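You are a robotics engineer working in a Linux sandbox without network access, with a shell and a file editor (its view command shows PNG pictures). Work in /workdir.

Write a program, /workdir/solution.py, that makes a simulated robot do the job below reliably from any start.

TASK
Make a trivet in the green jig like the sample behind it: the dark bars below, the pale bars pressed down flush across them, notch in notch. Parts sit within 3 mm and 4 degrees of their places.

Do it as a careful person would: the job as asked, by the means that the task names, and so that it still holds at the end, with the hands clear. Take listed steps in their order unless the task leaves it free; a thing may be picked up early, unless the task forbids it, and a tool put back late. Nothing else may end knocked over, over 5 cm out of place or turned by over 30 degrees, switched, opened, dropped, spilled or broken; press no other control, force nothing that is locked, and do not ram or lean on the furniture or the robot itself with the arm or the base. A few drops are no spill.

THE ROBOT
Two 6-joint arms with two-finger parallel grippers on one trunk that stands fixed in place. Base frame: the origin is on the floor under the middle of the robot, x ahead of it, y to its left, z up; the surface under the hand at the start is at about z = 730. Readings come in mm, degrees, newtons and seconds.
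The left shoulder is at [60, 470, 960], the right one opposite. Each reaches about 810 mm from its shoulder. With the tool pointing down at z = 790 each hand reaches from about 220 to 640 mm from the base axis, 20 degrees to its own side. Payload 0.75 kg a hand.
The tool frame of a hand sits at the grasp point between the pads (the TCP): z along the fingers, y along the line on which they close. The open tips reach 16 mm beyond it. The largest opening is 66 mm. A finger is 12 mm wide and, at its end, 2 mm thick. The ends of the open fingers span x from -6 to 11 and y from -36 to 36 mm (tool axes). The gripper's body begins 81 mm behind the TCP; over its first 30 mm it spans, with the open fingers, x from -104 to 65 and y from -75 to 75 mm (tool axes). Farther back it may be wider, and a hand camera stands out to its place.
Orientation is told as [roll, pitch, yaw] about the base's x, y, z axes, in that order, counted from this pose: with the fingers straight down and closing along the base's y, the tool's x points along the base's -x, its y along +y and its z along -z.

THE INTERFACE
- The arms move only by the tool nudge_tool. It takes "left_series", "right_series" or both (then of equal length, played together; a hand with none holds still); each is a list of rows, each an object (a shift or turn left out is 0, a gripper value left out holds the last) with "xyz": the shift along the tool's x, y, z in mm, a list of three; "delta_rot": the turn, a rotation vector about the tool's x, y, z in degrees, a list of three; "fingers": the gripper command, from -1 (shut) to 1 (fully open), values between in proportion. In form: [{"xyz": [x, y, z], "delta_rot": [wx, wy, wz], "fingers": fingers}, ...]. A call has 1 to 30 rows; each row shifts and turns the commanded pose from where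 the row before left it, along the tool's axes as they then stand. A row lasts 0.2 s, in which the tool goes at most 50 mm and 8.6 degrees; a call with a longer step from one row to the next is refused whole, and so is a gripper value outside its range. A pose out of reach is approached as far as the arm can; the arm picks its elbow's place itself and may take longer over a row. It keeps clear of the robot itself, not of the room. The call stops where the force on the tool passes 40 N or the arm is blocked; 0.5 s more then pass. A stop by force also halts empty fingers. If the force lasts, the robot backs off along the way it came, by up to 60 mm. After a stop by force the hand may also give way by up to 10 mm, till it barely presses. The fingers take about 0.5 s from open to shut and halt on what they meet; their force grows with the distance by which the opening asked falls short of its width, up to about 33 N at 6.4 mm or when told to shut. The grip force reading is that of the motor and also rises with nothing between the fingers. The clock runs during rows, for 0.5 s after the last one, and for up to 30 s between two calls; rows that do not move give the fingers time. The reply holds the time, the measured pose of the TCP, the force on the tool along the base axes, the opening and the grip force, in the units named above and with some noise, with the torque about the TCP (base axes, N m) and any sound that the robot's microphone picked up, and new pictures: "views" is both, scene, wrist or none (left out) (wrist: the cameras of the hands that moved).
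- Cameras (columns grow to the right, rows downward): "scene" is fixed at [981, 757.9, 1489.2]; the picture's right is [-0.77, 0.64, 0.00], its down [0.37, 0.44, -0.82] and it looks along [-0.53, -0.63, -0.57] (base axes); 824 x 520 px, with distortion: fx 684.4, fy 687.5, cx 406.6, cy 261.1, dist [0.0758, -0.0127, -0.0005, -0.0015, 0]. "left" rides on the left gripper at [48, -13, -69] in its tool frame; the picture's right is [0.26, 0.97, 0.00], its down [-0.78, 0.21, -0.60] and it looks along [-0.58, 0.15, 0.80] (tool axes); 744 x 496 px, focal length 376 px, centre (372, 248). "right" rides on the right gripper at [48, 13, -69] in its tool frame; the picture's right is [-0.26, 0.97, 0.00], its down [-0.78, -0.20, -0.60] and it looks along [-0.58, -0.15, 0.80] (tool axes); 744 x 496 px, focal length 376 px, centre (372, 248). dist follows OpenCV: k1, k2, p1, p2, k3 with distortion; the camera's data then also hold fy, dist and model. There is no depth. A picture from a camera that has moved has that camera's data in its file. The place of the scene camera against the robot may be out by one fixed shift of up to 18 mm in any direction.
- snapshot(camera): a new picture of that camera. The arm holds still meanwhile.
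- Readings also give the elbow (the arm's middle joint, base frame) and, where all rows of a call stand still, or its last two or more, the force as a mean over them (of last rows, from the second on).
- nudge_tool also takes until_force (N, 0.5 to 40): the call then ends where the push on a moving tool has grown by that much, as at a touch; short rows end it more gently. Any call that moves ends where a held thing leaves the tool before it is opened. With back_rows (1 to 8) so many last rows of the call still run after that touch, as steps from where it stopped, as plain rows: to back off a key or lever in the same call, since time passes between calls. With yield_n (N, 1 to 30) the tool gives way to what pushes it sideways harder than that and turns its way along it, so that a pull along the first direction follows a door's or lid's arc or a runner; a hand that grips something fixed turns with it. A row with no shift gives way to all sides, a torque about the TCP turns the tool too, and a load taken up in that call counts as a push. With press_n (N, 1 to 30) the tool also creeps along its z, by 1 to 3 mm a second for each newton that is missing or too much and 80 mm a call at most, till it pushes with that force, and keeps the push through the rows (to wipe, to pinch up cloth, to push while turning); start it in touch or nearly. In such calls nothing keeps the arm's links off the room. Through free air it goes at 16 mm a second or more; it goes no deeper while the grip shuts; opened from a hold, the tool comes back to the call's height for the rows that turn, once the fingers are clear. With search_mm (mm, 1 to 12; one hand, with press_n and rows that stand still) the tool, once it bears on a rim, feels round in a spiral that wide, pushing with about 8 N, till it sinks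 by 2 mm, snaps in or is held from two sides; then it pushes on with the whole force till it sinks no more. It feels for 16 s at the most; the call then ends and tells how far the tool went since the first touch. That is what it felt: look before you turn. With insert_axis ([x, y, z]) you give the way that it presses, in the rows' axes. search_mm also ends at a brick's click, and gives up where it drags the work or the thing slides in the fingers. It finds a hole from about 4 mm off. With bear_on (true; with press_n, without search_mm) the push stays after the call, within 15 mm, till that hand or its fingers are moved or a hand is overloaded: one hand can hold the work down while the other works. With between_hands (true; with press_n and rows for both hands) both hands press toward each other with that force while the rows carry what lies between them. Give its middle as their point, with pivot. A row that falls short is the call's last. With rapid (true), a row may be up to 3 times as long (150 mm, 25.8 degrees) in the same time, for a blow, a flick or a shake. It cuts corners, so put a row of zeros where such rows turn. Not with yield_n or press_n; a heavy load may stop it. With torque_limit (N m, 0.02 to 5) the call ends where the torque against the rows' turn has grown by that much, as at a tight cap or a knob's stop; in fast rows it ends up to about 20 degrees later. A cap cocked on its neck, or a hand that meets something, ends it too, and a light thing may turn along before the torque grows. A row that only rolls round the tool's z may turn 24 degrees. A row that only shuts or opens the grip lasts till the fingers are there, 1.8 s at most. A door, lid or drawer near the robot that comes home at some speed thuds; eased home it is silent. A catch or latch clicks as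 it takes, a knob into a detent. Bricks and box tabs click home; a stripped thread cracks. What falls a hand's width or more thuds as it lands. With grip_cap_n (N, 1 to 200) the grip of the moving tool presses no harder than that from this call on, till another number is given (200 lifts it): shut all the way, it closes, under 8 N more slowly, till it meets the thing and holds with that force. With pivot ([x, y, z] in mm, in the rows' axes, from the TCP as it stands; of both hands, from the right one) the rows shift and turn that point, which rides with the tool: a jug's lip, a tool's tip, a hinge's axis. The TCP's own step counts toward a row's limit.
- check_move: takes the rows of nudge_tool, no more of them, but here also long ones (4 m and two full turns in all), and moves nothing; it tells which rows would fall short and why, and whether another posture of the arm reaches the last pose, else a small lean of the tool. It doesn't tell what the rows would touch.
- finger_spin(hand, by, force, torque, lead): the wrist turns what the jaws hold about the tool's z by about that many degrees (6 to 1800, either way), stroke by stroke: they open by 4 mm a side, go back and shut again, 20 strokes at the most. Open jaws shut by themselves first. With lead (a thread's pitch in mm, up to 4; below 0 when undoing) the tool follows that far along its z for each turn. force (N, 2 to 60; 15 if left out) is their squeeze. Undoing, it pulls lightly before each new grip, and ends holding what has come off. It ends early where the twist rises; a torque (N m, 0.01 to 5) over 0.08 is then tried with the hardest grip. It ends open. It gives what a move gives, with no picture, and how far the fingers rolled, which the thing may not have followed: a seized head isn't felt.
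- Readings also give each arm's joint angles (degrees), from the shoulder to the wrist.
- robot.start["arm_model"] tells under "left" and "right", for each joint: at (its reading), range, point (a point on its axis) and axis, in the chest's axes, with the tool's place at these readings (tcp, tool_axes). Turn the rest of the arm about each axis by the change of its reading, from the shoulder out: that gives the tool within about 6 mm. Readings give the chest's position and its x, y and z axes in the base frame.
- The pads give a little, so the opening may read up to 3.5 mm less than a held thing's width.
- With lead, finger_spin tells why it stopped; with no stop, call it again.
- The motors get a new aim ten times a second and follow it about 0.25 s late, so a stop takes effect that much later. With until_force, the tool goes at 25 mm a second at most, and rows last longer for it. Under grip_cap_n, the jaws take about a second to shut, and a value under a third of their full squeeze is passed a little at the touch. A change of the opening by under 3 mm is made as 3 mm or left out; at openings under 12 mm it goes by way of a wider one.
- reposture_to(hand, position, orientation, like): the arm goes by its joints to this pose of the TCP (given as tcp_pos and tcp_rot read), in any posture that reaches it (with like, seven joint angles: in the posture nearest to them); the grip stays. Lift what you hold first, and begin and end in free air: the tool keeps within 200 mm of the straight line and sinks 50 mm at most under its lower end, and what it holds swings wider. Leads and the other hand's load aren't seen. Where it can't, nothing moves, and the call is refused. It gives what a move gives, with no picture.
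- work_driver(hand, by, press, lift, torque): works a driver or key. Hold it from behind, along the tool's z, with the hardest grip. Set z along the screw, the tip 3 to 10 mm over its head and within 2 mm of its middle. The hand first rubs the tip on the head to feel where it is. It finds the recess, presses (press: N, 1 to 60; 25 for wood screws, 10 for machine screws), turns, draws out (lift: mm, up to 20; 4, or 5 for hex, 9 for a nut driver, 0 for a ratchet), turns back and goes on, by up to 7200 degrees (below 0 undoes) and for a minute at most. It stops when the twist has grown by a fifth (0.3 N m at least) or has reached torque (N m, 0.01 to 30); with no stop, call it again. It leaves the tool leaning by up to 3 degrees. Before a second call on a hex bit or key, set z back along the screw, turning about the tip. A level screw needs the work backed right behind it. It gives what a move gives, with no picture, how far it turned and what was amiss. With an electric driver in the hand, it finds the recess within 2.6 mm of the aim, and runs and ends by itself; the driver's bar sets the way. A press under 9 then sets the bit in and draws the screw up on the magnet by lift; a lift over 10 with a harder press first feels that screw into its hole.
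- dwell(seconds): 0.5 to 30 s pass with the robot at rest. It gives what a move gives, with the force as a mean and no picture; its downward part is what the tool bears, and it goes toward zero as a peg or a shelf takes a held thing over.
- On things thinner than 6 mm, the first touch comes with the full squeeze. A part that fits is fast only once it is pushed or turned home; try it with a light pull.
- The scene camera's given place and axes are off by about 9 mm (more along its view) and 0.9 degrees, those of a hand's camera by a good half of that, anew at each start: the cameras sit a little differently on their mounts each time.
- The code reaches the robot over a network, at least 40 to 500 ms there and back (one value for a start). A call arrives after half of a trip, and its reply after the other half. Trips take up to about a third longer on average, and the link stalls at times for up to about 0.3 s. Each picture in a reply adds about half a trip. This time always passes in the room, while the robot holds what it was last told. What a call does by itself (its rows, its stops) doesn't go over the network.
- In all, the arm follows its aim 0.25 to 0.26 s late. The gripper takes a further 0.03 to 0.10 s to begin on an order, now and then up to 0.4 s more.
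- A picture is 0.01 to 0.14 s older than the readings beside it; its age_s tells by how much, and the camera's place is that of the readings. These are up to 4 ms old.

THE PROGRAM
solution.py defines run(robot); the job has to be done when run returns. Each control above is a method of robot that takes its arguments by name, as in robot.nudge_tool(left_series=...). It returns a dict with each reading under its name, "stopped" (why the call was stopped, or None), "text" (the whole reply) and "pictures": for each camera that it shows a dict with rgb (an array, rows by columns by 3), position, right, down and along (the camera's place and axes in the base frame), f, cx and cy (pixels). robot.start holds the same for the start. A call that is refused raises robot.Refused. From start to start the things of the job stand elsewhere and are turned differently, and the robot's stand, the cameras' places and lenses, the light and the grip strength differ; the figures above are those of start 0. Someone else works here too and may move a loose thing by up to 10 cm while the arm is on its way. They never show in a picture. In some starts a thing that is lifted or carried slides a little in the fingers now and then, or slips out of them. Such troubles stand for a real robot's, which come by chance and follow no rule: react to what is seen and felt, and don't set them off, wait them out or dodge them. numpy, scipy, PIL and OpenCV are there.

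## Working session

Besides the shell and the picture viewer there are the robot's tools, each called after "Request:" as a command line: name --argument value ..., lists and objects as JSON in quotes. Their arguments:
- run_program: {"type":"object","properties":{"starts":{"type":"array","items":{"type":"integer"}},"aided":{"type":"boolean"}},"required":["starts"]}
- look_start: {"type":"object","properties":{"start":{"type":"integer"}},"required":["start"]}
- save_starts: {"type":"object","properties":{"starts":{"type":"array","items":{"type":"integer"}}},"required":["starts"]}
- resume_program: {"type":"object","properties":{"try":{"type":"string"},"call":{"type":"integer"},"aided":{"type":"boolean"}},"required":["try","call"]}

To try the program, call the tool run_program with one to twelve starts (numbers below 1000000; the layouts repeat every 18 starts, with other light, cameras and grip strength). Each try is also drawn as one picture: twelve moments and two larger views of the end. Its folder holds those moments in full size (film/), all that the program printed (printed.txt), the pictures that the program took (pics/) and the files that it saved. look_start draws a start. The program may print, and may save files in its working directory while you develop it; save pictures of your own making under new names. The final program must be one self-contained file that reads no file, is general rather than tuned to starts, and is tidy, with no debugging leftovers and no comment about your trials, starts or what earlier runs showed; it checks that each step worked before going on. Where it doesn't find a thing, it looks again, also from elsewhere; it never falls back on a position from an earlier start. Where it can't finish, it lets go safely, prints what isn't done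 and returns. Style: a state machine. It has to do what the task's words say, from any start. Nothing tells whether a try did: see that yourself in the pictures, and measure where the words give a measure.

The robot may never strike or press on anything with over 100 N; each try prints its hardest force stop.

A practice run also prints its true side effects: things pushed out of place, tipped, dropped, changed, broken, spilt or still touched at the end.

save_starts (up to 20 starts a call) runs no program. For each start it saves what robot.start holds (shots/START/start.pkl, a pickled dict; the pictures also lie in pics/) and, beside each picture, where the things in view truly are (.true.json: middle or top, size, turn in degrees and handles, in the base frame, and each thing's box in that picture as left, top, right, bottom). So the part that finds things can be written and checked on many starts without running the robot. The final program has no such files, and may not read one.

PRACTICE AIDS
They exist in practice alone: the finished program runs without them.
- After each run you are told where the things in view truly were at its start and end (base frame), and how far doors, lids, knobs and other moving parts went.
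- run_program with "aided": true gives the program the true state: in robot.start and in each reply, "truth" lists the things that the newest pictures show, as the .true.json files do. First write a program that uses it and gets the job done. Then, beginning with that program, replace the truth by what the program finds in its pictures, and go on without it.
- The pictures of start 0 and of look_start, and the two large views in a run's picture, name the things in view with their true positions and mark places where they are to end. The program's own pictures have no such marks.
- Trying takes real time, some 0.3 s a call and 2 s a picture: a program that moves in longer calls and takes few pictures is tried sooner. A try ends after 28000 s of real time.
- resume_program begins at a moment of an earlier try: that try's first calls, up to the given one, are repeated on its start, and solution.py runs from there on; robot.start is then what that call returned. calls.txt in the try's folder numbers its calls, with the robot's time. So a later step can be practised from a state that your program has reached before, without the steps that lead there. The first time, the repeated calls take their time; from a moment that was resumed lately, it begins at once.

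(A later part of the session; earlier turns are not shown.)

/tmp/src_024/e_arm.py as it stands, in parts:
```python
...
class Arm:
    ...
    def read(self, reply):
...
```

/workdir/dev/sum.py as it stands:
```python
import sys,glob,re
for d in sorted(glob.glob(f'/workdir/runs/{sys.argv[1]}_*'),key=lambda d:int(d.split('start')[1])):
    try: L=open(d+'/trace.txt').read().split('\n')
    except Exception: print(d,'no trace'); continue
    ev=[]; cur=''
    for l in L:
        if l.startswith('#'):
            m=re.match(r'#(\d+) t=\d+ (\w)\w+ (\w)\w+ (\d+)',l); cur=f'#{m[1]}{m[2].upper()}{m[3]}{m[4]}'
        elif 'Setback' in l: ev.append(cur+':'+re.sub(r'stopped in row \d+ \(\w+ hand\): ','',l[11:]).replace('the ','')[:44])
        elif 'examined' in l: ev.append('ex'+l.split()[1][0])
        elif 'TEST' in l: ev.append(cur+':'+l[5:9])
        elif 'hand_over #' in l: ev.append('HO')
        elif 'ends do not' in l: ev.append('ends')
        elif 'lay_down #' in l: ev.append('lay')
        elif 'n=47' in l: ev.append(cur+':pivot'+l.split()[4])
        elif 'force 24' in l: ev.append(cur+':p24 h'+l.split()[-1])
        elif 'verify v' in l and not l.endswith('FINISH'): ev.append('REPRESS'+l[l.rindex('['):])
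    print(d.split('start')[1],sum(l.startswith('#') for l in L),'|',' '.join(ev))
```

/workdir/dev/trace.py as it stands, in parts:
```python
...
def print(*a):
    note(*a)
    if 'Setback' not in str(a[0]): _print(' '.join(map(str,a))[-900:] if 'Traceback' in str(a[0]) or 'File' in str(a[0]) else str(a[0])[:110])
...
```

Request:
run_program --starts '[340,341,342,343,344,345,346,347,348,349]'

```text
start 340: the program ran to its end; ended at 1081 s after 513 calls; force stops 0; side effects: none; picture: runs/025_start340/film.png
truly, at the start (base frame, mm): long trivet bar middle [545.0, 163.0, 739.0], turned -3.0 degrees; medium trivet bar middle [568.0, 113.0, 739.0], turned 1.0 degrees; medium trivet bar middle [589.0, 237.0, 739.0], turned -24.0 degrees; short trivet bar middle [340.0, 194.0, 739.0], turned -99.0 degrees; short trivet bar middle [390.0, 161.0, 739.0], turned -96.0 degrees; long trivet bar middle [563.0, -240.0, 739.0], turned -2.0 degrees; medium trivet bar middle [556.0, -181.0, 739.0], turned -1.0 degrees; medium trivet bar middle [555.0, -319.0, 739.0], turned -13.0 degrees; short trivet bar middle [375.0, -232.0, 739.0], turned -95.0 degrees; short trivet bar middle [425.0, -280.0, 739.0], turned -96.0 degrees
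truly, at the end (base frame, mm): long trivet bar middle [519.0, -41.0, 751.0], turned 0.0 degrees; medium trivet bar middle [519.0, -3.0, 751.0], turned 0.0 degrees; medium trivet bar middle [519.0, -79.0, 751.0], turned 0.0 degrees; short trivet bar middle [519.0, -117.0, 751.0], turned 180.0 degrees; short trivet bar middle [520.0, 35.0, 751.0], turned 0.0 degrees; long trivet bar middle [520.0, -41.0, 751.0], turned 90.0 degrees; medium trivet bar middle [557.0, -41.0, 751.0], turned 90.0 degrees; medium trivet bar middle [482.0, -41.0, 751.0], turned -90.0 degrees; short trivet bar middle [595.0, -41.0, 751.0], turned -90.0 degrees; short trivet bar middle [444.0, -41.0, 751.0], turned 90.0 degrees; tea light middle [610.0, 447.0, 738.0], turned -90.0 degrees
setbacks 3 calls 514 clock 1080.7 real 1656 cpu 113

start 341: the program ran to its end; ended at 877 s after 424 calls; force stops 0; side effects: none; picture: runs/025_start341/film.png
truly, at the start (base frame, mm): long trivet bar middle [596.0, 210.0, 739.0], turned 5.0 degrees; medium trivet bar middle [578.0, 171.0, 739.0], turned 0.0 degrees; medium trivet bar middle [602.0, 298.0, 739.0], turned 19.0 degrees; short trivet bar middle [351.0, 178.0, 739.0], turned -96.0 degrees; short trivet bar middle [404.0, 229.0, 739.0], turned -96.0 degrees; long trivet bar middle [578.0, -195.0, 739.0], turned 5.0 degrees; medium trivet bar middle [550.0, -134.0, 739.0], turned 0.0 degrees; medium trivet bar middle [564.0, -244.0, 739.0], turned -7.0 degrees; short trivet bar middle [323.0, -181.0, 739.0], turned -90.0 degrees; short trivet bar middle [385.0, -204.0, 739.0], turned -115.0 degrees; tea light middle [610.0, 497.0, 738.0], turned -90.0 degrees; fondue fork middle [624.0, 660.0, 818.0],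 turned -90.0 degrees; burner cup middle [610.0, 575.0, 739.0], turned -90.0 degrees; fondue fork middle [668.0, 660.0, 818.0], turned -90.0 degrees
truly, at the end (base frame, mm): long trivet bar middle [520.0, 10.0, 751.0], turned 0.0 degrees; medium trivet bar middle [520.0, 48.0, 751.0], turned 0.0 degrees; medium trivet bar middle [520.0, -28.0, 751.0], turned 0.0 degrees; short trivet bar middle [520.0, -66.0, 751.0], turned 180.0 degrees; short trivet bar middle [520.0, 86.0, 751.0], turned 0.0 degrees; long trivet bar middle [520.0, 10.0, 751.0], turned 90.0 degrees; medium trivet bar middle [558.0, 10.0, 751.0], turned 90.0 degrees; medium trivet bar middle [482.0, 10.0, 751.0], turned 90.0 degrees; short trivet bar middle [595.0, 10.0, 751.0], turned -90.0 degrees; short trivet bar middle [444.0, 10.0, 751.0], turned 90.0 degrees; tea light middle [610.0, 497.0, 738.0], turned -90.0 degrees; burner cup middle [610.0, 575.0, 739.0], turned -90.0 degrees; fondue fork middle [624.0, 660.0, 818.0], turned -90.0 degrees
setbacks 2 calls 425 clock 876.8 real 1423 cpu 73

start 342: the program ran to its end; ended at 1237 s after 514 calls; force stops 0; side effects: none; picture: runs/025_start342/film.png
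truly, at the start (base frame, mm): long trivet bar middle [484.0, 120.0, 739.0], turned -4.0 degrees; medium trivet bar middle [549.0, 51.0, 739.0], turned 0.0 degrees; medium trivet bar middle [524.0, 180.0, 739.0], turned 12.0 degrees; short trivet bar middle [245.0, 53.0, 739.0], turned -95.0 degrees; short trivet bar middle [295.0, 142.0, 739.0], turned -93.0 degrees; long trivet bar middle [478.0, -305.0, 739.0], turned -2.0 degrees; medium trivet bar middle [538.0, -258.0, 739.0], turned 175.0 degrees; medium trivet bar middle [488.0, -369.0, 739.0], turned -2.0 degrees; short trivet bar middle [262.0, -335.0, 739.0], turned -81.0 degrees; short trivet bar middle [321.0, -344.0, 739.0], turned -101.0 degrees; tea light middle [510.0, 397.0, 738.0], turned -90.0 degrees; sample sign middle [690.0, 105.0, 750.0], turned -90.0 degrees
truly, at the end (base frame, mm): long trivet bar middle [419.0, -91.0, 751.0], turned 180.0 degrees; medium trivet bar middle [419.0, -129.0, 751.0], turned 180.0 degrees; medium trivet bar middle [419.0, -53.0, 751.0], turned 0.0 degrees; short trivet bar middle [420.0, -166.0, 751.0], turned 0.0 degrees; short trivet bar middle [420.0, -14.0, 751.0], turned 180.0 degrees; long trivet bar middle [420.0, -90.0, 751.0], turned 90.0 degrees; medium trivet bar middle [458.0, -90.0, 751.0], turned 90.0 degrees; medium trivet bar middle [382.0, -90.0, 751.0], turned 90.0 degrees; short trivet bar middle [344.0, -91.0, 751.0], turned -90.0 degrees; short trivet bar middle [495.0, -91.0, 751.0], turned 90.0 degrees; fondue fork middle [524.0, 560.0, 818.0], turned -90.0 degrees; tea light middle [510.0, 397.0, 738.0], turned -90.0 degrees; burner cup middle [510.0, 475.0, 739.0], turned -90.0 degrees; fondue fork middle [568.0, 560.0, 818.0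], turned -90.0 degrees; fondue fork middle [612.0, 560.0, 818.0], turned -90.0 degrees; fork holder middle [590.0, 560.0, 773.0], turned 0.0 degrees
setbacks 5 calls 515 clock 1236.4 real 1900 cpu 99

start 343: the program ran to its end; ended at 1302 s after 598 calls; force stops 4, the hardest at 40 N; side effects: none; picture: runs/025_start343/film.png
truly, at the start (base frame, mm): long trivet bar middle [554.0, 111.0, 739.0], turned -1.0 degrees; medium trivet bar middle [524.0, 55.0, 739.0], turned 4.0 degrees; medium trivet bar middle [547.0, 181.0, 739.0], turned -10.0 degrees; short trivet bar middle [297.0, 38.0, 739.0], turned -100.0 degrees; short trivet bar middle [370.0, 160.0, 739.0], turned -90.0 degrees; long trivet bar middle [537.0, -286.0, 739.0], turned -1.0 degrees; medium trivet bar middle [540.0, -236.0, 739.0], turned 4.0 degrees; medium trivet bar middle [594.0, -362.0, 739.0], turned 1.0 degrees; short trivet bar middle [309.0, -245.0, 739.0], turned -78.0 degrees; short trivet bar middle [385.0, -303.0, 739.0], turned 95.0 degrees; tea light middle [560.0, 397.0, 738.0], turned -90.0 degrees
truly, at the end (base frame, mm): long trivet bar middle [470.0, -90.0, 751.0], turned 0.0 degrees; medium trivet bar middle [470.0, -128.0, 751.0], turned 0.0 degrees; medium trivet bar middle [470.0, -52.0, 751.0], turned 0.0 degrees; short trivet bar middle [469.0, -166.0, 751.0], turned 180.0 degrees; short trivet bar middle [470.0, -14.0, 751.0], turned 180.0 degrees; long trivet bar middle [469.0, -90.0, 751.0], turned 90.0 degrees; medium trivet bar middle [508.0, -90.0, 751.0], turned 90.0 degrees; medium trivet bar middle [432.0, -90.0, 751.0], turned 90.0 degrees; short trivet bar middle [394.0, -90.0, 751.0], turned -90.0 degrees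; short trivet bar middle [545.0, -90.0, 751.0], turned 90.0 degrees; tea light middle [560.0, 397.0, 738.0], turned -90.0 degrees
setbacks 10 calls 599 clock 1302.4 real 2024 cpu 193

start 344: the program ran to its end; ended at 924 s after 462 calls; force stops 0; side effects: none; picture: runs/025_start344/film.png
truly, at the start (base frame, mm): long trivet bar middle [607.0, 272.0, 739.0], turned 1.0 degrees; medium trivet bar middle [558.0, 227.0, 739.0], turned 1.0 degrees; medium trivet bar middle [536.0, 354.0, 739.0], turned -32.0 degrees; short trivet bar middle [377.0, 257.0, 739.0], turned -93.0 degrees; short trivet bar middle [422.0, 279.0, 739.0], turned -93.0 degrees; long trivet bar middle [561.0, -153.0, 739.0], turned -4.0 degrees; medium trivet bar middle [557.0, -101.0, 739.0], turned -8.0 degrees; medium trivet bar middle [605.0, -212.0, 739.0], turned -3.0 degrees; short trivet bar middle [336.0, -126.0, 739.0], turned -95.0 degrees; short trivet bar middle [397.0, -156.0, 739.0], turned -69.0 degrees; tea light middle [610.0, 547.0, 738.0], turned -90.0 degrees; sample sign middle [790.0, 255.0, 750.0], turned -90.0 degrees; burner cup middle [610.0, 625.0, 739.0], turned -90.0 degrees
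truly, at the end (base frame, mm): long trivet bar middle [520.0, 60.0, 751.0], turned 0.0 degrees; medium trivet bar middle [520.0, 98.0, 751.0], turned 0.0 degrees; medium trivet bar middle [520.0, 22.0, 751.0], turned 0.0 degrees; short trivet bar middle [520.0, 136.0, 751.0], turned 0.0 degrees; short trivet bar middle [520.0, -16.0, 751.0], turned -180.0 degrees; long trivet bar middle [520.0, 60.0, 751.0], turned 90.0 degrees; medium trivet bar middle [482.0, 60.0, 751.0], turned 90.0 degrees; medium trivet bar middle [557.0, 61.0, 751.0], turned -90.0 degrees; short trivet bar middle [444.0, 60.0, 751.0], turned -90.0 degrees; short trivet bar middle [595.0, 61.0, 751.0], turned -90.0 degrees
setbacks 3 calls 463 clock 923.7 real 1503 cpu 73

start 345: the program ran to its end; ended at 893 s after 466 calls; force stops 0; side effects: none; picture: runs/025_start345/film.png
truly, at the start (base frame, mm): long trivet bar middle [534.0, 150.0, 739.0], turned 1.0 degrees; medium trivet bar middle [495.0, 107.0, 739.0], turned 2.0 degrees; medium trivet bar middle [610.0, 231.0, 739.0], turned -27.0 degrees; short trivet bar middle [293.0, 98.0, 739.0], turned -74.0 degrees; short trivet bar middle [361.0, 218.0, 739.0], turned -87.0 degrees; long trivet bar middle [501.0, -240.0, 739.0], turned -1.0 degrees; medium trivet bar middle [561.0, -189.0, 739.0], turned 3.0 degrees; medium trivet bar middle [526.0, -283.0, 739.0], turned -2.0 degrees; short trivet bar middle [315.0, -228.0, 739.0], turned -91.0 degrees; short trivet bar middle [369.0, -254.0, 739.0], turned -89.0 degrees
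truly, at the end (base frame, mm): long trivet bar middle [470.0, -40.0, 751.0], turned 0.0 degrees; medium trivet bar middle [470.0, -78.0, 751.0], turned -180.0 degrees; medium trivet bar middle [470.0, -2.0, 751.0], turned 0.0 degrees; short trivet bar middle [470.0, 36.0, 751.0], turned 0.0 degrees; short trivet bar middle [470.0, -116.0, 751.0], turned -180.0 degrees; long trivet bar middle [470.0, -40.0, 751.0], turned 90.0 degrees; medium trivet bar middle [508.0, -40.0, 751.0], turned -90.0 degrees; medium trivet bar middle [432.0, -40.0, 751.0], turned 90.0 degrees; short trivet bar middle [394.0, -40.0, 751.0], turned -89.0 degrees; short trivet bar middle [546.0, -40.0, 751.0], turned 90.0 degrees; fondue fork middle [574.0, 610.0, 818.0], turned -90.0 degrees; tea light middle [560.0, 447.0, 738.0], turned -90.0 degrees; burner cup middle [560.0, 525.0, 739.0], turned -90.0 degrees; fondue fork middle [618.0, 610.0, 818.0], turned -90.0 degrees; fondue fork middle [662.0, 610.0, 818.0], turned -90.0 degrees; fork holder middle [640.0, 610.0, 773.0], turned 0.0 degrees
setbacks 3 calls 467 clock 892.9 real 1403 cpu 77

start 346: the program ran to its end; ended at 638 s after 379 calls; force stops 0; side effects: none; picture: runs/025_start346/film.png
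truly, at the start (base frame, mm): long trivet bar middle [482.0, 72.0, 739.0], turned -1.0 degrees; medium trivet bar middle [550.0, 22.0, 739.0], turned 0.0 degrees; medium trivet bar middle [549.0, 135.0, 739.0], turned -9.0 degrees; short trivet bar middle [252.0, 28.0, 739.0], turned -81.0 degrees; short trivet bar middle [319.0, 83.0, 739.0], turned -94.0 degrees; long trivet bar middle [459.0, -341.0, 739.0], turned -2.0 degrees; medium trivet bar middle [541.0, -282.0, 739.0], turned 4.0 degrees; medium trivet bar middle [434.0, -401.0, 739.0], turned 6.0 degrees; short trivet bar middle [258.0, -295.0, 739.0], turned -78.0 degrees; short trivet bar middle [307.0, -397.0, 739.0], turned -93.0 degrees; sample trivet middle [690.0, -140.0, 739.0], turned -90.0 degrees; tea light middle [510.0, 347.0, 738.0], turned -90.0 degrees; sample sign middle [690.0, 55.0, 750.0], turned -90.0 degrees
truly, at the end (base frame, mm): long trivet bar middle [420.0, -141.0, 751.0], turned 180.0 degrees; medium trivet bar middle [420.0, -178.0, 751.0], turned 180.0 degrees; medium trivet bar middle [420.0, -103.0, 751.0], turned 180.0 degrees; short trivet bar middle [420.0, -64.0, 751.0], turned 180.0 degrees; short trivet bar middle [420.0, -216.0, 751.0], turned 0.0 degrees; long trivet bar middle [420.0, -140.0, 751.0], turned 90.0 degrees; medium trivet bar middle [458.0, -140.0, 751.0], turned 90.0 degrees; medium trivet bar middle [382.0, -140.0, 751.0], turned 90.0 degrees; short trivet bar middle [496.0, -141.0, 751.0], turned -90.0 degrees; short trivet bar middle [344.0, -140.0, 751.0], turned -90.0 degrees; fondue fork middle [524.0, 510.0, 818.0], turned -90.0 degrees; burner cup middle [510.0, 425.0, 739.0], turned -90.0 degrees; tea light middle [510.0, 347.0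, 738.0], turned -90.0 degrees; fork holder middle [590.0, 510.0, 773.0], turned 0.0 degrees; fondue pot middle [670.0, 385.0, 765.0], turned 0.0 degrees
setbacks 1 calls 380 clock 638.1 real 1042 cpu 46

start 347: the program ran to its end; ended at 1028 s after 494 calls; force stops 0; side effects: none; picture: runs/025_start347/film.png
truly, at the start (base frame, mm): long trivet bar middle [494.0, 59.0, 739.0], turned 4.0 degrees; medium trivet bar middle [537.0, 1.0, 739.0], turned -1.0 degrees; medium trivet bar middle [480.0, 160.0, 739.0], turned 28.0 degrees; short trivet bar middle [300.0, -16.0, 739.0], turned -87.0 degrees; short trivet bar middle [354.0, 69.0, 739.0], turned -88.0 degrees; long trivet bar middle [588.0, -343.0, 739.0], turned 2.0 degrees; medium trivet bar middle [482.0, -293.0, 739.0], turned 0.0 degrees; medium trivet bar middle [576.0, -414.0, 739.0], turned 3.0 degrees; short trivet bar middle [307.0, -274.0, 739.0], turned -95.0 degrees; short trivet bar middle [407.0, -378.0, 739.0], turned -75.0 degrees
truly, at the end (base frame, mm): long trivet bar middle [470.0, -141.0, 751.0], turned 180.0 degrees; medium trivet bar middle [470.0, -179.0, 751.0], turned 0.0 degrees; medium trivet bar middle [469.0, -103.0, 751.0], turned 180.0 degrees; short trivet bar middle [469.0, -65.0, 751.0], turned 180.0 degrees; short trivet bar middle [470.0, -217.0, 751.0], turned 0.0 degrees; long trivet bar middle [470.0, -141.0, 751.0], turned 90.0 degrees; medium trivet bar middle [432.0, -141.0, 751.0], turned 90.0 degrees; medium trivet bar middle [508.0, -141.0, 751.0], turned -90.0 degrees; short trivet bar middle [393.0, -141.0, 751.0], turned -90.0 degrees; short trivet bar middle [545.0, -141.0, 751.0], turned 90.0 degrees
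setbacks 4 calls 495 clock 1027.8 real 1660 cpu 94

start 348: the program ran to its end; ended at 1004 s after 508 calls; force stops 0; side effects: none; picture: runs/025_start348/film.png
truly, at the start (base frame, mm): long trivet bar middle [558.0, 157.0, 739.0], turned 4.0 degrees; medium trivet bar middle [505.0, 112.0, 739.0], turned -4.0 degrees; medium trivet bar middle [577.0, 215.0, 739.0], turned 13.0 degrees; short trivet bar middle [324.0, 110.0, 739.0], turned -94.0 degrees; short trivet bar middle [420.0, 222.0, 739.0], turned -91.0 degrees; long trivet bar middle [497.0, -244.0, 739.0], turned 2.0 degrees; medium trivet bar middle [558.0, -205.0, 739.0], turned 2.0 degrees; medium trivet bar middle [539.0, -323.0, 739.0], turned 16.0 degrees; short trivet bar middle [275.0, -188.0, 739.0], turned -88.0 degrees; short trivet bar middle [309.0, -179.0, 739.0], turned -92.0 degrees; tea light middle [560.0, 447.0, 738.0], turned -90.0 degrees; sample sign middle [740.0, 155.0, 750.0], turned -90.0 degrees
truly, at the end (base frame, mm): long trivet bar middle [469.0, -41.0, 751.0], turned 180.0 degrees; medium trivet bar middle [470.0, -3.0, 751.0], turned 0.0 degrees; medium trivet bar middle [469.0, -79.0, 751.0], turned 180.0 degrees; short trivet bar middle [470.0, 35.0, 751.0], turned 0.0 degrees; short trivet bar middle [469.0, -117.0, 751.0], turned 180.0 degrees; long trivet bar middle [469.0, -41.0, 751.0], turned 90.0 degrees; medium trivet bar middle [507.0, -41.0, 751.0], turned 90.0 degrees; medium trivet bar middle [431.0, -40.0, 751.0], turned 90.0 degrees; short trivet bar middle [393.0, -41.0, 751.0], turned -90.0 degrees; short trivet bar middle [545.0, -41.0, 751.0], turned 90.0 degrees; tea light middle [560.0, 447.0, 738.0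], turned -90.0 degrees
setbacks 2 calls 509 clock 1003.5 real 1589 cpu 100

start 349: the program ran to its end; ended at 1812 s after 780 calls; force stops 0; side effects: none; picture: runs/025_start349/film.png
truly, at the start (base frame, mm): long trivet bar middle [517.0, 165.0, 739.0], turned 1.0 degrees; medium trivet bar middle [538.0, 125.0, 739.0], turned -1.0 degrees; medium trivet bar middle [489.0, 226.0, 739.0], turned -13.0 degrees; short trivet bar middle [299.0, 211.0, 739.0], turned -74.0 degrees; short trivet bar middle [368.0, 169.0, 739.0], turned -94.0 degrees; long trivet bar middle [522.0, -243.0, 739.0], turned -3.0 degrees; medium trivet bar middle [511.0, -189.0, 739.0], turned -4.0 degrees; medium trivet bar middle [506.0, -320.0, 739.0], turned -10.0 degrees; short trivet bar middle [301.0, -260.0, 739.0], turned -86.0 degrees; short trivet bar middle [360.0, -232.0, 739.0], turned -72.0 degrees; tea light middle [560.0, 447.0, 738.0], turned -90.0 degrees; sample trivet middle [740.0, -40.0, 739.0], turned -90.0 degrees; burner cup middle [560.0, 525.0, 739.0], turned -90.0 degrees; sample sign middle [740.0, 155.0, 750.0], turned -90.0 degrees
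truly, at the end (base frame, mm): long trivet bar middle [469.0, -41.0, 751.0], turned 0.0 degrees; medium trivet bar middle [469.0, -79.0, 751.0], turned 180.0 degrees; medium trivet bar middle [470.0, -3.0, 751.0], turned 0.0 degrees; short trivet bar middle [470.0, 35.0, 751.0], turned 180.0 degrees; short trivet bar middle [470.0, -117.0, 751.0], turned 0.0 degrees; long trivet bar middle [470.0, -41.0, 751.0], turned 90.0 degrees; medium trivet bar middle [432.0, -41.0, 751.0], turned 90.0 degrees; medium trivet bar middle [507.0, -41.0, 751.0], turned 90.0 degrees; short trivet bar middle [545.0, -41.0, 751.0], turned -90.0 degrees; short trivet bar middle [394.0, -41.0, 751.0], turned -90.0 degrees; tea light middle [560.0, 447.0, 738.0], turned -90.0 degrees; fondue fork middle [574.0, 610.0, 818.0], turned -90.0 degrees; burner cup middle [560.0, 525.0, 739.0], turned -90.0 degrees; fondue fork middle [618.0, 610.0, 818.0], turned -90.0 degrees; fondue fork middle [662.0, 610.0, 818.0], turned -90.0 degrees; fork holder middle [640.0, 610.0, 773.0], turned 0.0 degrees
setbacks 9 calls 781 clock 1812.0 real 2859 cpu 265
```

```bash
cd /workdir; dev/py dev/sum.py 025 | cut -c1-520; grep -n -B7 -A2 "!call.*force" runs/025_start343/trace.txt | grep -v "find v" | cut -c1-170 | head -60
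```

```text
340 17 | #118Ld218:DROP #118Ld218:CARRY: test drop ends ends ends exF ends ends ends exF exT lay #237Rp124:DROP #237Rp124:CARRY: test drop exT HO lay ends exT #286Rp190:DROP #286Rp190:CARRY: test drop exT HO lay
341 13 | exT #24Ld124:DROP #24Ld124:CARRY: test drop exT ends exT HO lay #229Rp124:PUSH_IN: bar did not go down
342 20 | #49Rd124:DROP #49Rd124:CARRY: test drop exT #95Ld190:GRASP: held thing left tool; commanded pose  exT lay #153Rd218:DROP #153Rd218:CARRY: test drop exT HO lay lay #250Rd190:GRASP: held thing left tool; commanded pose  exT #352Rp190:DROP #352Rp190:CARRY: test drop exT HO HO lay ends exT
343 24 | #76Ld190:CARRY: held thing left tool; commanded pose  exT lay #173Rd218:DROP #173Rd218:CARRY: test drop exT #188Rd218:GRASP: force on tool passed its limit at 40  exT #201Rd218:GRASP: force on tool passed its limit at 40  exT #214Rd218:GRASP: force on tool passed its limit at 40  ends exT #229Ld218:GRASP: fingers did not get down beside bar exT HO lay #274Rd218:GRASP: held thing left tool; commanded pose  exT exT #327Rp190:DROP #327Rp190:CARRY: test drop exT HO lay #371Rp218:GRASP: held thing left tool; co
344 16 | #18Ld190:DROP #18Ld190:CARRY: test drop exT HO lay #127Ld218:DROP #127Ld218:CARRY: test drop exT lay #357Lp124:INSERT: bar rests on rim ends exT lay
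345 16 | #18Ld124:DROP #18Ld124:CARRY: test drop exT #99Ld218:DROP #99Ld218:CARRY: test drop exT lay lay #343Rp190:DROP #343Rp190:CARRY: test drop exT HO lay
346 11 | lay #326Rp124:PUSH_IN: bar did not go down
347 18 | exT exT #86Rd190:DROP #86Rd190:CARRY: test drop exT HO lay #157Rd218:DROP #157Rd218:CARRY: test drop exT HO lay lay #282Rp190:DROP #282Rp190:CARRY: test drop exT HO lay #430Rp124:DROP #430Rp124:CARRY: test drop exT
348 18 | #110Ld218:DROP #110Ld218:CARRY: test drop exT HO lay lay lay ends exT #418Rp124:DROP #418Rp124:CARRY: test drop exT ends exT HO lay
349 25 | #18Ld124:DROP #18Ld124:CARRY: test drop ends exT HO lay #155Rd124:DROP #155Rd124:CARRY: test drop exT lay #252Rp190:DROP #252Rp190:CARRY: test drop exT exT #372Rp124:DROP #372Rp124:CARRY: test drop ends exT ends ends ends exF ends ends ends exF exT HO lay #491Rp124:PUSH_IN: bar did not go down #491Rp124:PUSH_IN: bar did not go down #491Rp124:PUSH_IN: bar did not go down #491Rp124:PUSH_IN: bar did not go down lay REPRESS[] -> CHOOSE exT exT exT exT exT HO HO lay #723Rp124:GRASP: held thing left tool; comman
190-   fit v56 approach n=2 0.75  bar [ 0.2 -0.2  0. ] [ 0.6 -0.1 -0. ] tool [-0.3 -0.1 -0.2] op 50.0
191-     hover #190 [-0.4 20.2 26.9]
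192-   fit v57 approach n=2 0.57  bar [ 0.1 -0.1  0. ] [ 0.1 -0.   0.1] tool [-0.2 -0.2  0.1] op 50.0
193-     creep #191 [ 0.1 10.  12.2]
194-     creep #192 [-0.7  6.7 10.3]
195-     creep #193 [-1.5  5.3 10.4]
196-     creep #194 [-1.6  4.6 10.6]
197:   !call 195 stopped in row 3 (right hand): the force on the tool passed its limit at 40 N (the readings are from after the stop); the commanded pose is now the measu
198-   stopped in drive stopped in row 3 (right hand): the force on the tool passed its limit at 40 N (the readings are from after the stop); the commanded pose is now th
199-   stopped in creep stopped in row 3 (right hand): the force on the tool passed its limit at 40 N (the readings are from after the stop); the commanded pose is now th
--
210-   fit v61 approach n=2 0.72  bar [ 0.1 -0.2  0.1] [ 0.8 -0.1 -0. ] tool [-0.5 -0.4 -0.1] op 50.0
211-     hover #203 [ 0.9 20.5 27.4]
212-   fit v62 approach n=2 0.63  bar [ 0.  -0.1  0. ] [ 0. -0.  0.] tool [0.2 0.2 0.4] op 50.0
213-     creep #204 [ 0.9  9.6 11.4]
214-     creep #205 [0.6 5.6 8.5]
215-     creep #206 [0.5 4.7 8.7]
216-     creep #207 [-0.   3.7  8.9]
217:   !call 208 stopped in row 2 (right hand): the force on the tool passed its limit at 40 N (the readings are from after the stop); the commanded pose is now the measu
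218-   stopped in drive stopped in row 2 (right hand): the force on the tool passed its limit at 40 N (the readings are from after the stop); the commanded pose is now th
219-   stopped in creep stopped in row 2 (right hand): the force on the tool passed its limit at 40 N (the readings are from after the stop); the commanded pose is now th
--
229-#214 t=519 right dark 218 mm bar [461.3 -82.  753.3] -> 2 cost 16.2 tilt 39 off 10 roll -8 lean 0
230-   fit v66 approach n=2 0.74  bar [ 0.1 -0.3  0. ] [ 0.4 -0.   0. ] tool [-0.3  0.1 -0.1] op 50.0
231-     hover #216 [-0.8 19.6 27.9]
232-   fit v67 approach n=2 0.57  bar [-0.  -0.1  0. ] [-0.1  0.   0. ] tool [-0.  -0.1  0.3] op 50.0
233-     creep #217 [-0.  11.3 12.3]
234-     creep #218 [-0.2  7.9 10.5]
235-     creep #219 [-0.7  5.9 10.7]
236:   !call 220 stopped in row 2 (right hand): the force on the tool passed its limit at 40 N (the readings are from after the stop); the commanded pose is now the measu
237-   stopped in drive stopped in row 2 (right hand): the force on the tool passed its limit at 40 N (the readings are from after the stop); the commanded pose is now th
238-   stopped in creep stopped in row 2 (right hand): the force on the tool passed its limit at 40 N (the readings are from after the stop); the commanded pose is now th
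--
476-     hover #443 [ 393.2 -127.7  782.4] [ 8.   9.2 -3.9]
477-     creep #444 [ 391.4 -131.3  770.3] [-7.5 -7.1  2.5]
478-     push #445 [ 389.5 -133.2  761.1] [-8.1 -8.7 27.8]
479-   press_on right lean 0 p124 force 24 h 1.1
480-     hover #447 [392.1 -93.4 778.8] [-7.5 -9.5  1.6]
481-     creep #448 [392.7 -92.6 771.4] [-6.7 -9.1  1. ]
482-     push #449 [391.2 -93.9 763.7] [-5.  -5.5 27.6]
483:   !call 450 stopped in row 1 (right hand): the force on the tool passed its limit at 40 N (the readings are from after the stop); the commanded pose is now the measu
484-   stopped in drive stopped in row 1 (right hand): the force on the tool passed its limit at 40 N (the readings are from after the stop); the commanded pose is now th
485-   stopped in press_on stopped in row 1 (right hand): the force on the tool passed its limit at 40 N (the readings are from after the stop); the commanded pose is now
```

```bash
cd /workdir; python3 - <<'EOF'
import glob,re,numpy as np,collections
A=collections.defaultdict(list); rows=[]
for d in sorted(glob.glob('runs/02[0-5]_*')+glob.glob('runs/01[479]_*')):
    L=open(d+'/trace.txt').read().split('\n'); i=0
    while i<len(L):
        if 'approach n=' in L[i] and 'creep' in L[i+1] and '[' in L[i+1]:
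            z=[]; j=i+1
            while re.match(r'\s+creep #\d+ \[',L[j]):
                z.append(float(L[j][L[j].index('[')+1:-1].split()[2])); j+=1
            ok='stopped in' not in L[j] and '!call' not in L[j] or 'left the tool' in L[j]
            k=next((n for n,v in enumerate(z) if v<13),len(z))
            rows.append((d[-3:],z,ok)); i=j
        i+=1
print(len(rows))
f=np.array([r[1][0] for r in rows]); print('first creep (17):',np.percentile(f,[0,1,50,99,100]))
for r in rows:
    z=r[1]; low=[v for v in z if v<12.9]
    if not r[2] or (len(low)>1 and low[1]>4.5): print(r)
EOF
```

```text
1358
first creep (17): [11.3 13.2 15.7 18.8 23. ]
('113', [15.6, 12.3, 12.3, 6.5, -0.4], True)
('113', [16.3, 16.5, 6.3, 0.1], False)
('115', [14.6, 13.1, 11.6, 5.2, 0.3], True)
('124', [15.2, 6.3, 0.2, -0.9], False)
('143', [15.1, 7.1, 10.0, 5.7, -0.3], True)
('146', [14.0, 5.8, 5.9, 5.8, 5.4], False)
('146', [15.4, 6.5, 6.2, 6.0, 5.9, 5.8, 5.8], False)
('146', [15.6, 6.2, -0.5], False)
('146', [15.4, 5.0, 4.8, 4.8, 4.7, 4.7, 4.7], False)
('146', [15.0, 10.5, 10.5, 10.5], False)
('146', [14.3, 5.1, 4.0, 3.9, 3.9, 3.9, 3.8], False)
('146', [15.3, 7.4, 7.2, 7.1, 7.1, 7.3, 7.2], False)
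('146', [15.1, 6.5, 3.7, 3.5, 3.5, 3.6, 3.5], False)
('146', [15.1, 8.2, 8.0, 7.8, 7.7, 7.7, 7.6], False)
('146', [14.9, 5.6, 5.5, 5.5, 5.4, 5.3, 5.1], False)
('146', [15.2, 5.4, 5.6, 5.4, 5.2, 5.2, 5.2], False)
('146', [12.0, 4.4, 4.4, 4.2, 4.2, 4.2, 4.2], False)
('213', [15.9, 5.0, 1.4], False)
('301', [13.2, 12.2, 6.9, 0.1], True)
('311', [13.3, 12.7, 5.1, -0.1], True)
('311', [13.6, 12.1, 7.0, -1.0], True)
('312', [12.9, 12.5, 7.1, 1.3], True)
('319', [14.9, 14.2, 12.7, 6.7, 0.1], True)
('334', [12.3, 11.8, 6.6, -0.0], True)
('340', [11.8, 8.7, -2.1, -3.8], True)
('340', [11.3, 4.9, 1.2], True)
('340', [12.2, 4.7, -0.2], True)
('343', [12.2, 10.3, 10.4, 10.6], False)
('343', [11.4, 8.5, 8.7, 8.9], False)
('343', [12.3, 10.5, 10.7], False)
('343', [11.4, 8.3, 6.2, 6.2, 6.1, 6.3, 6.4], False)
('343', [12.5, 5.4, -0.1], True)
('346', [15.6, 12.5, 5.9, 2.0], True)
('347', [14.4, 12.6, 6.3, 0.8], True)
```

```bash
cd /workdir; ls; ls src dev; wc -l src/*; diff -r src /tmp/src_024 | head -80
```

```text
__pycache__
dev
pics
runs
shots
solution.py
src
start0
dev:
ba0.py
ba1.py
ba2.py
ba3.pkl
ba3b.pkl
base0.py
base1.py
bev0.py
c1.py
c2.py
c3.py
c4.py
c5.py
c6.py
c7.py
c8.py
cams3.pkl
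dbg.py
drop.py
ed.py
err0.py
err1.py
err3.pkl
fg.py
fg2.py
fit0.py
fr1.py
fr2.py
fr3.py
fr4.py
fr_prep.py
g1.py
g2.py
g3.py
g4.py
ins.py
insp.py
k1.py
k2.py
k3.py
k4.py
k5.py
kin0.py
lib.py
mis.py
mix.py
mk
mont.py
mount.pkl
p1.py
p2.py
p3.py
pi.py
probe_base.py
py
q1.py
q2.py
q3.py
q4.py
q5.py
q6.py
q7.py
r1.py
r2.py
r3.py
r4.py
r5.py
roll.py
rx.py
snap.py
sum.py
sv.py
sv2.py
sv3.py
sv4.py
sv_prep.py
t1.py
t140.py
t2.py
t215.py
t3.py
t4.py
t5.py
t6.py
t7.py
t8.py
t9.py
trace.py
v1.py
vis0.py

src:
a_head.py
b_shapes.py
c_pictures.py
d_belief.py
e_arm.py
f_world.py
g_search.py
h_plans.py
i_job.py
   113 src/a_head.py
   100 src/b_shapes.py
   191 src/c_pictures.py
    84 src/d_belief.py
   272 src/e_arm.py
   161 src/f_world.py
   220 src/g_search.py
   310 src/h_plans.py
   592 src/i_job.py
  2043 total
diff -r src/a_head.py /tmp/src_024/a_head.py
3,14d2
< The arms are soft and their readings are off, so the work goes by eye: the outlines of the jig, the bars and the
< fingers are matched to each picture, which corrects one shared estimate of where things are and of the errors of
< the arms and the cameras.
< 
< Job, at the end of the file, is the state machine. After SURVEY it takes each bar, the dark ones first, through
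< 
<     CHOOSE, APPROACH, GRASP, CARRY, INSERT, PUSH_IN, RELEASE, INSPECT, PRESS
< 
< and ends with VERIFY and FINISH. On the side, SEARCH finds a bar that is gone, LAY_DOWN sets one down for a new
< grip or the other arm, HAND_OVER turns one that has fallen over, STRAIGHTEN rights one that sticks askew, and
< RECOVER follows any step that went wrong.
< 
diff -r src/g_search.py /tmp/src_024/g_search.py
150c150
<         for _, place, yaw, length in sorted(strips, key=lambda strip: -strip[0] - strip[3] / 1000):
---
>         for score, place, yaw, length in sorted(strips, key=lambda strip: -strip[0] - strip[3] / 1000):
```

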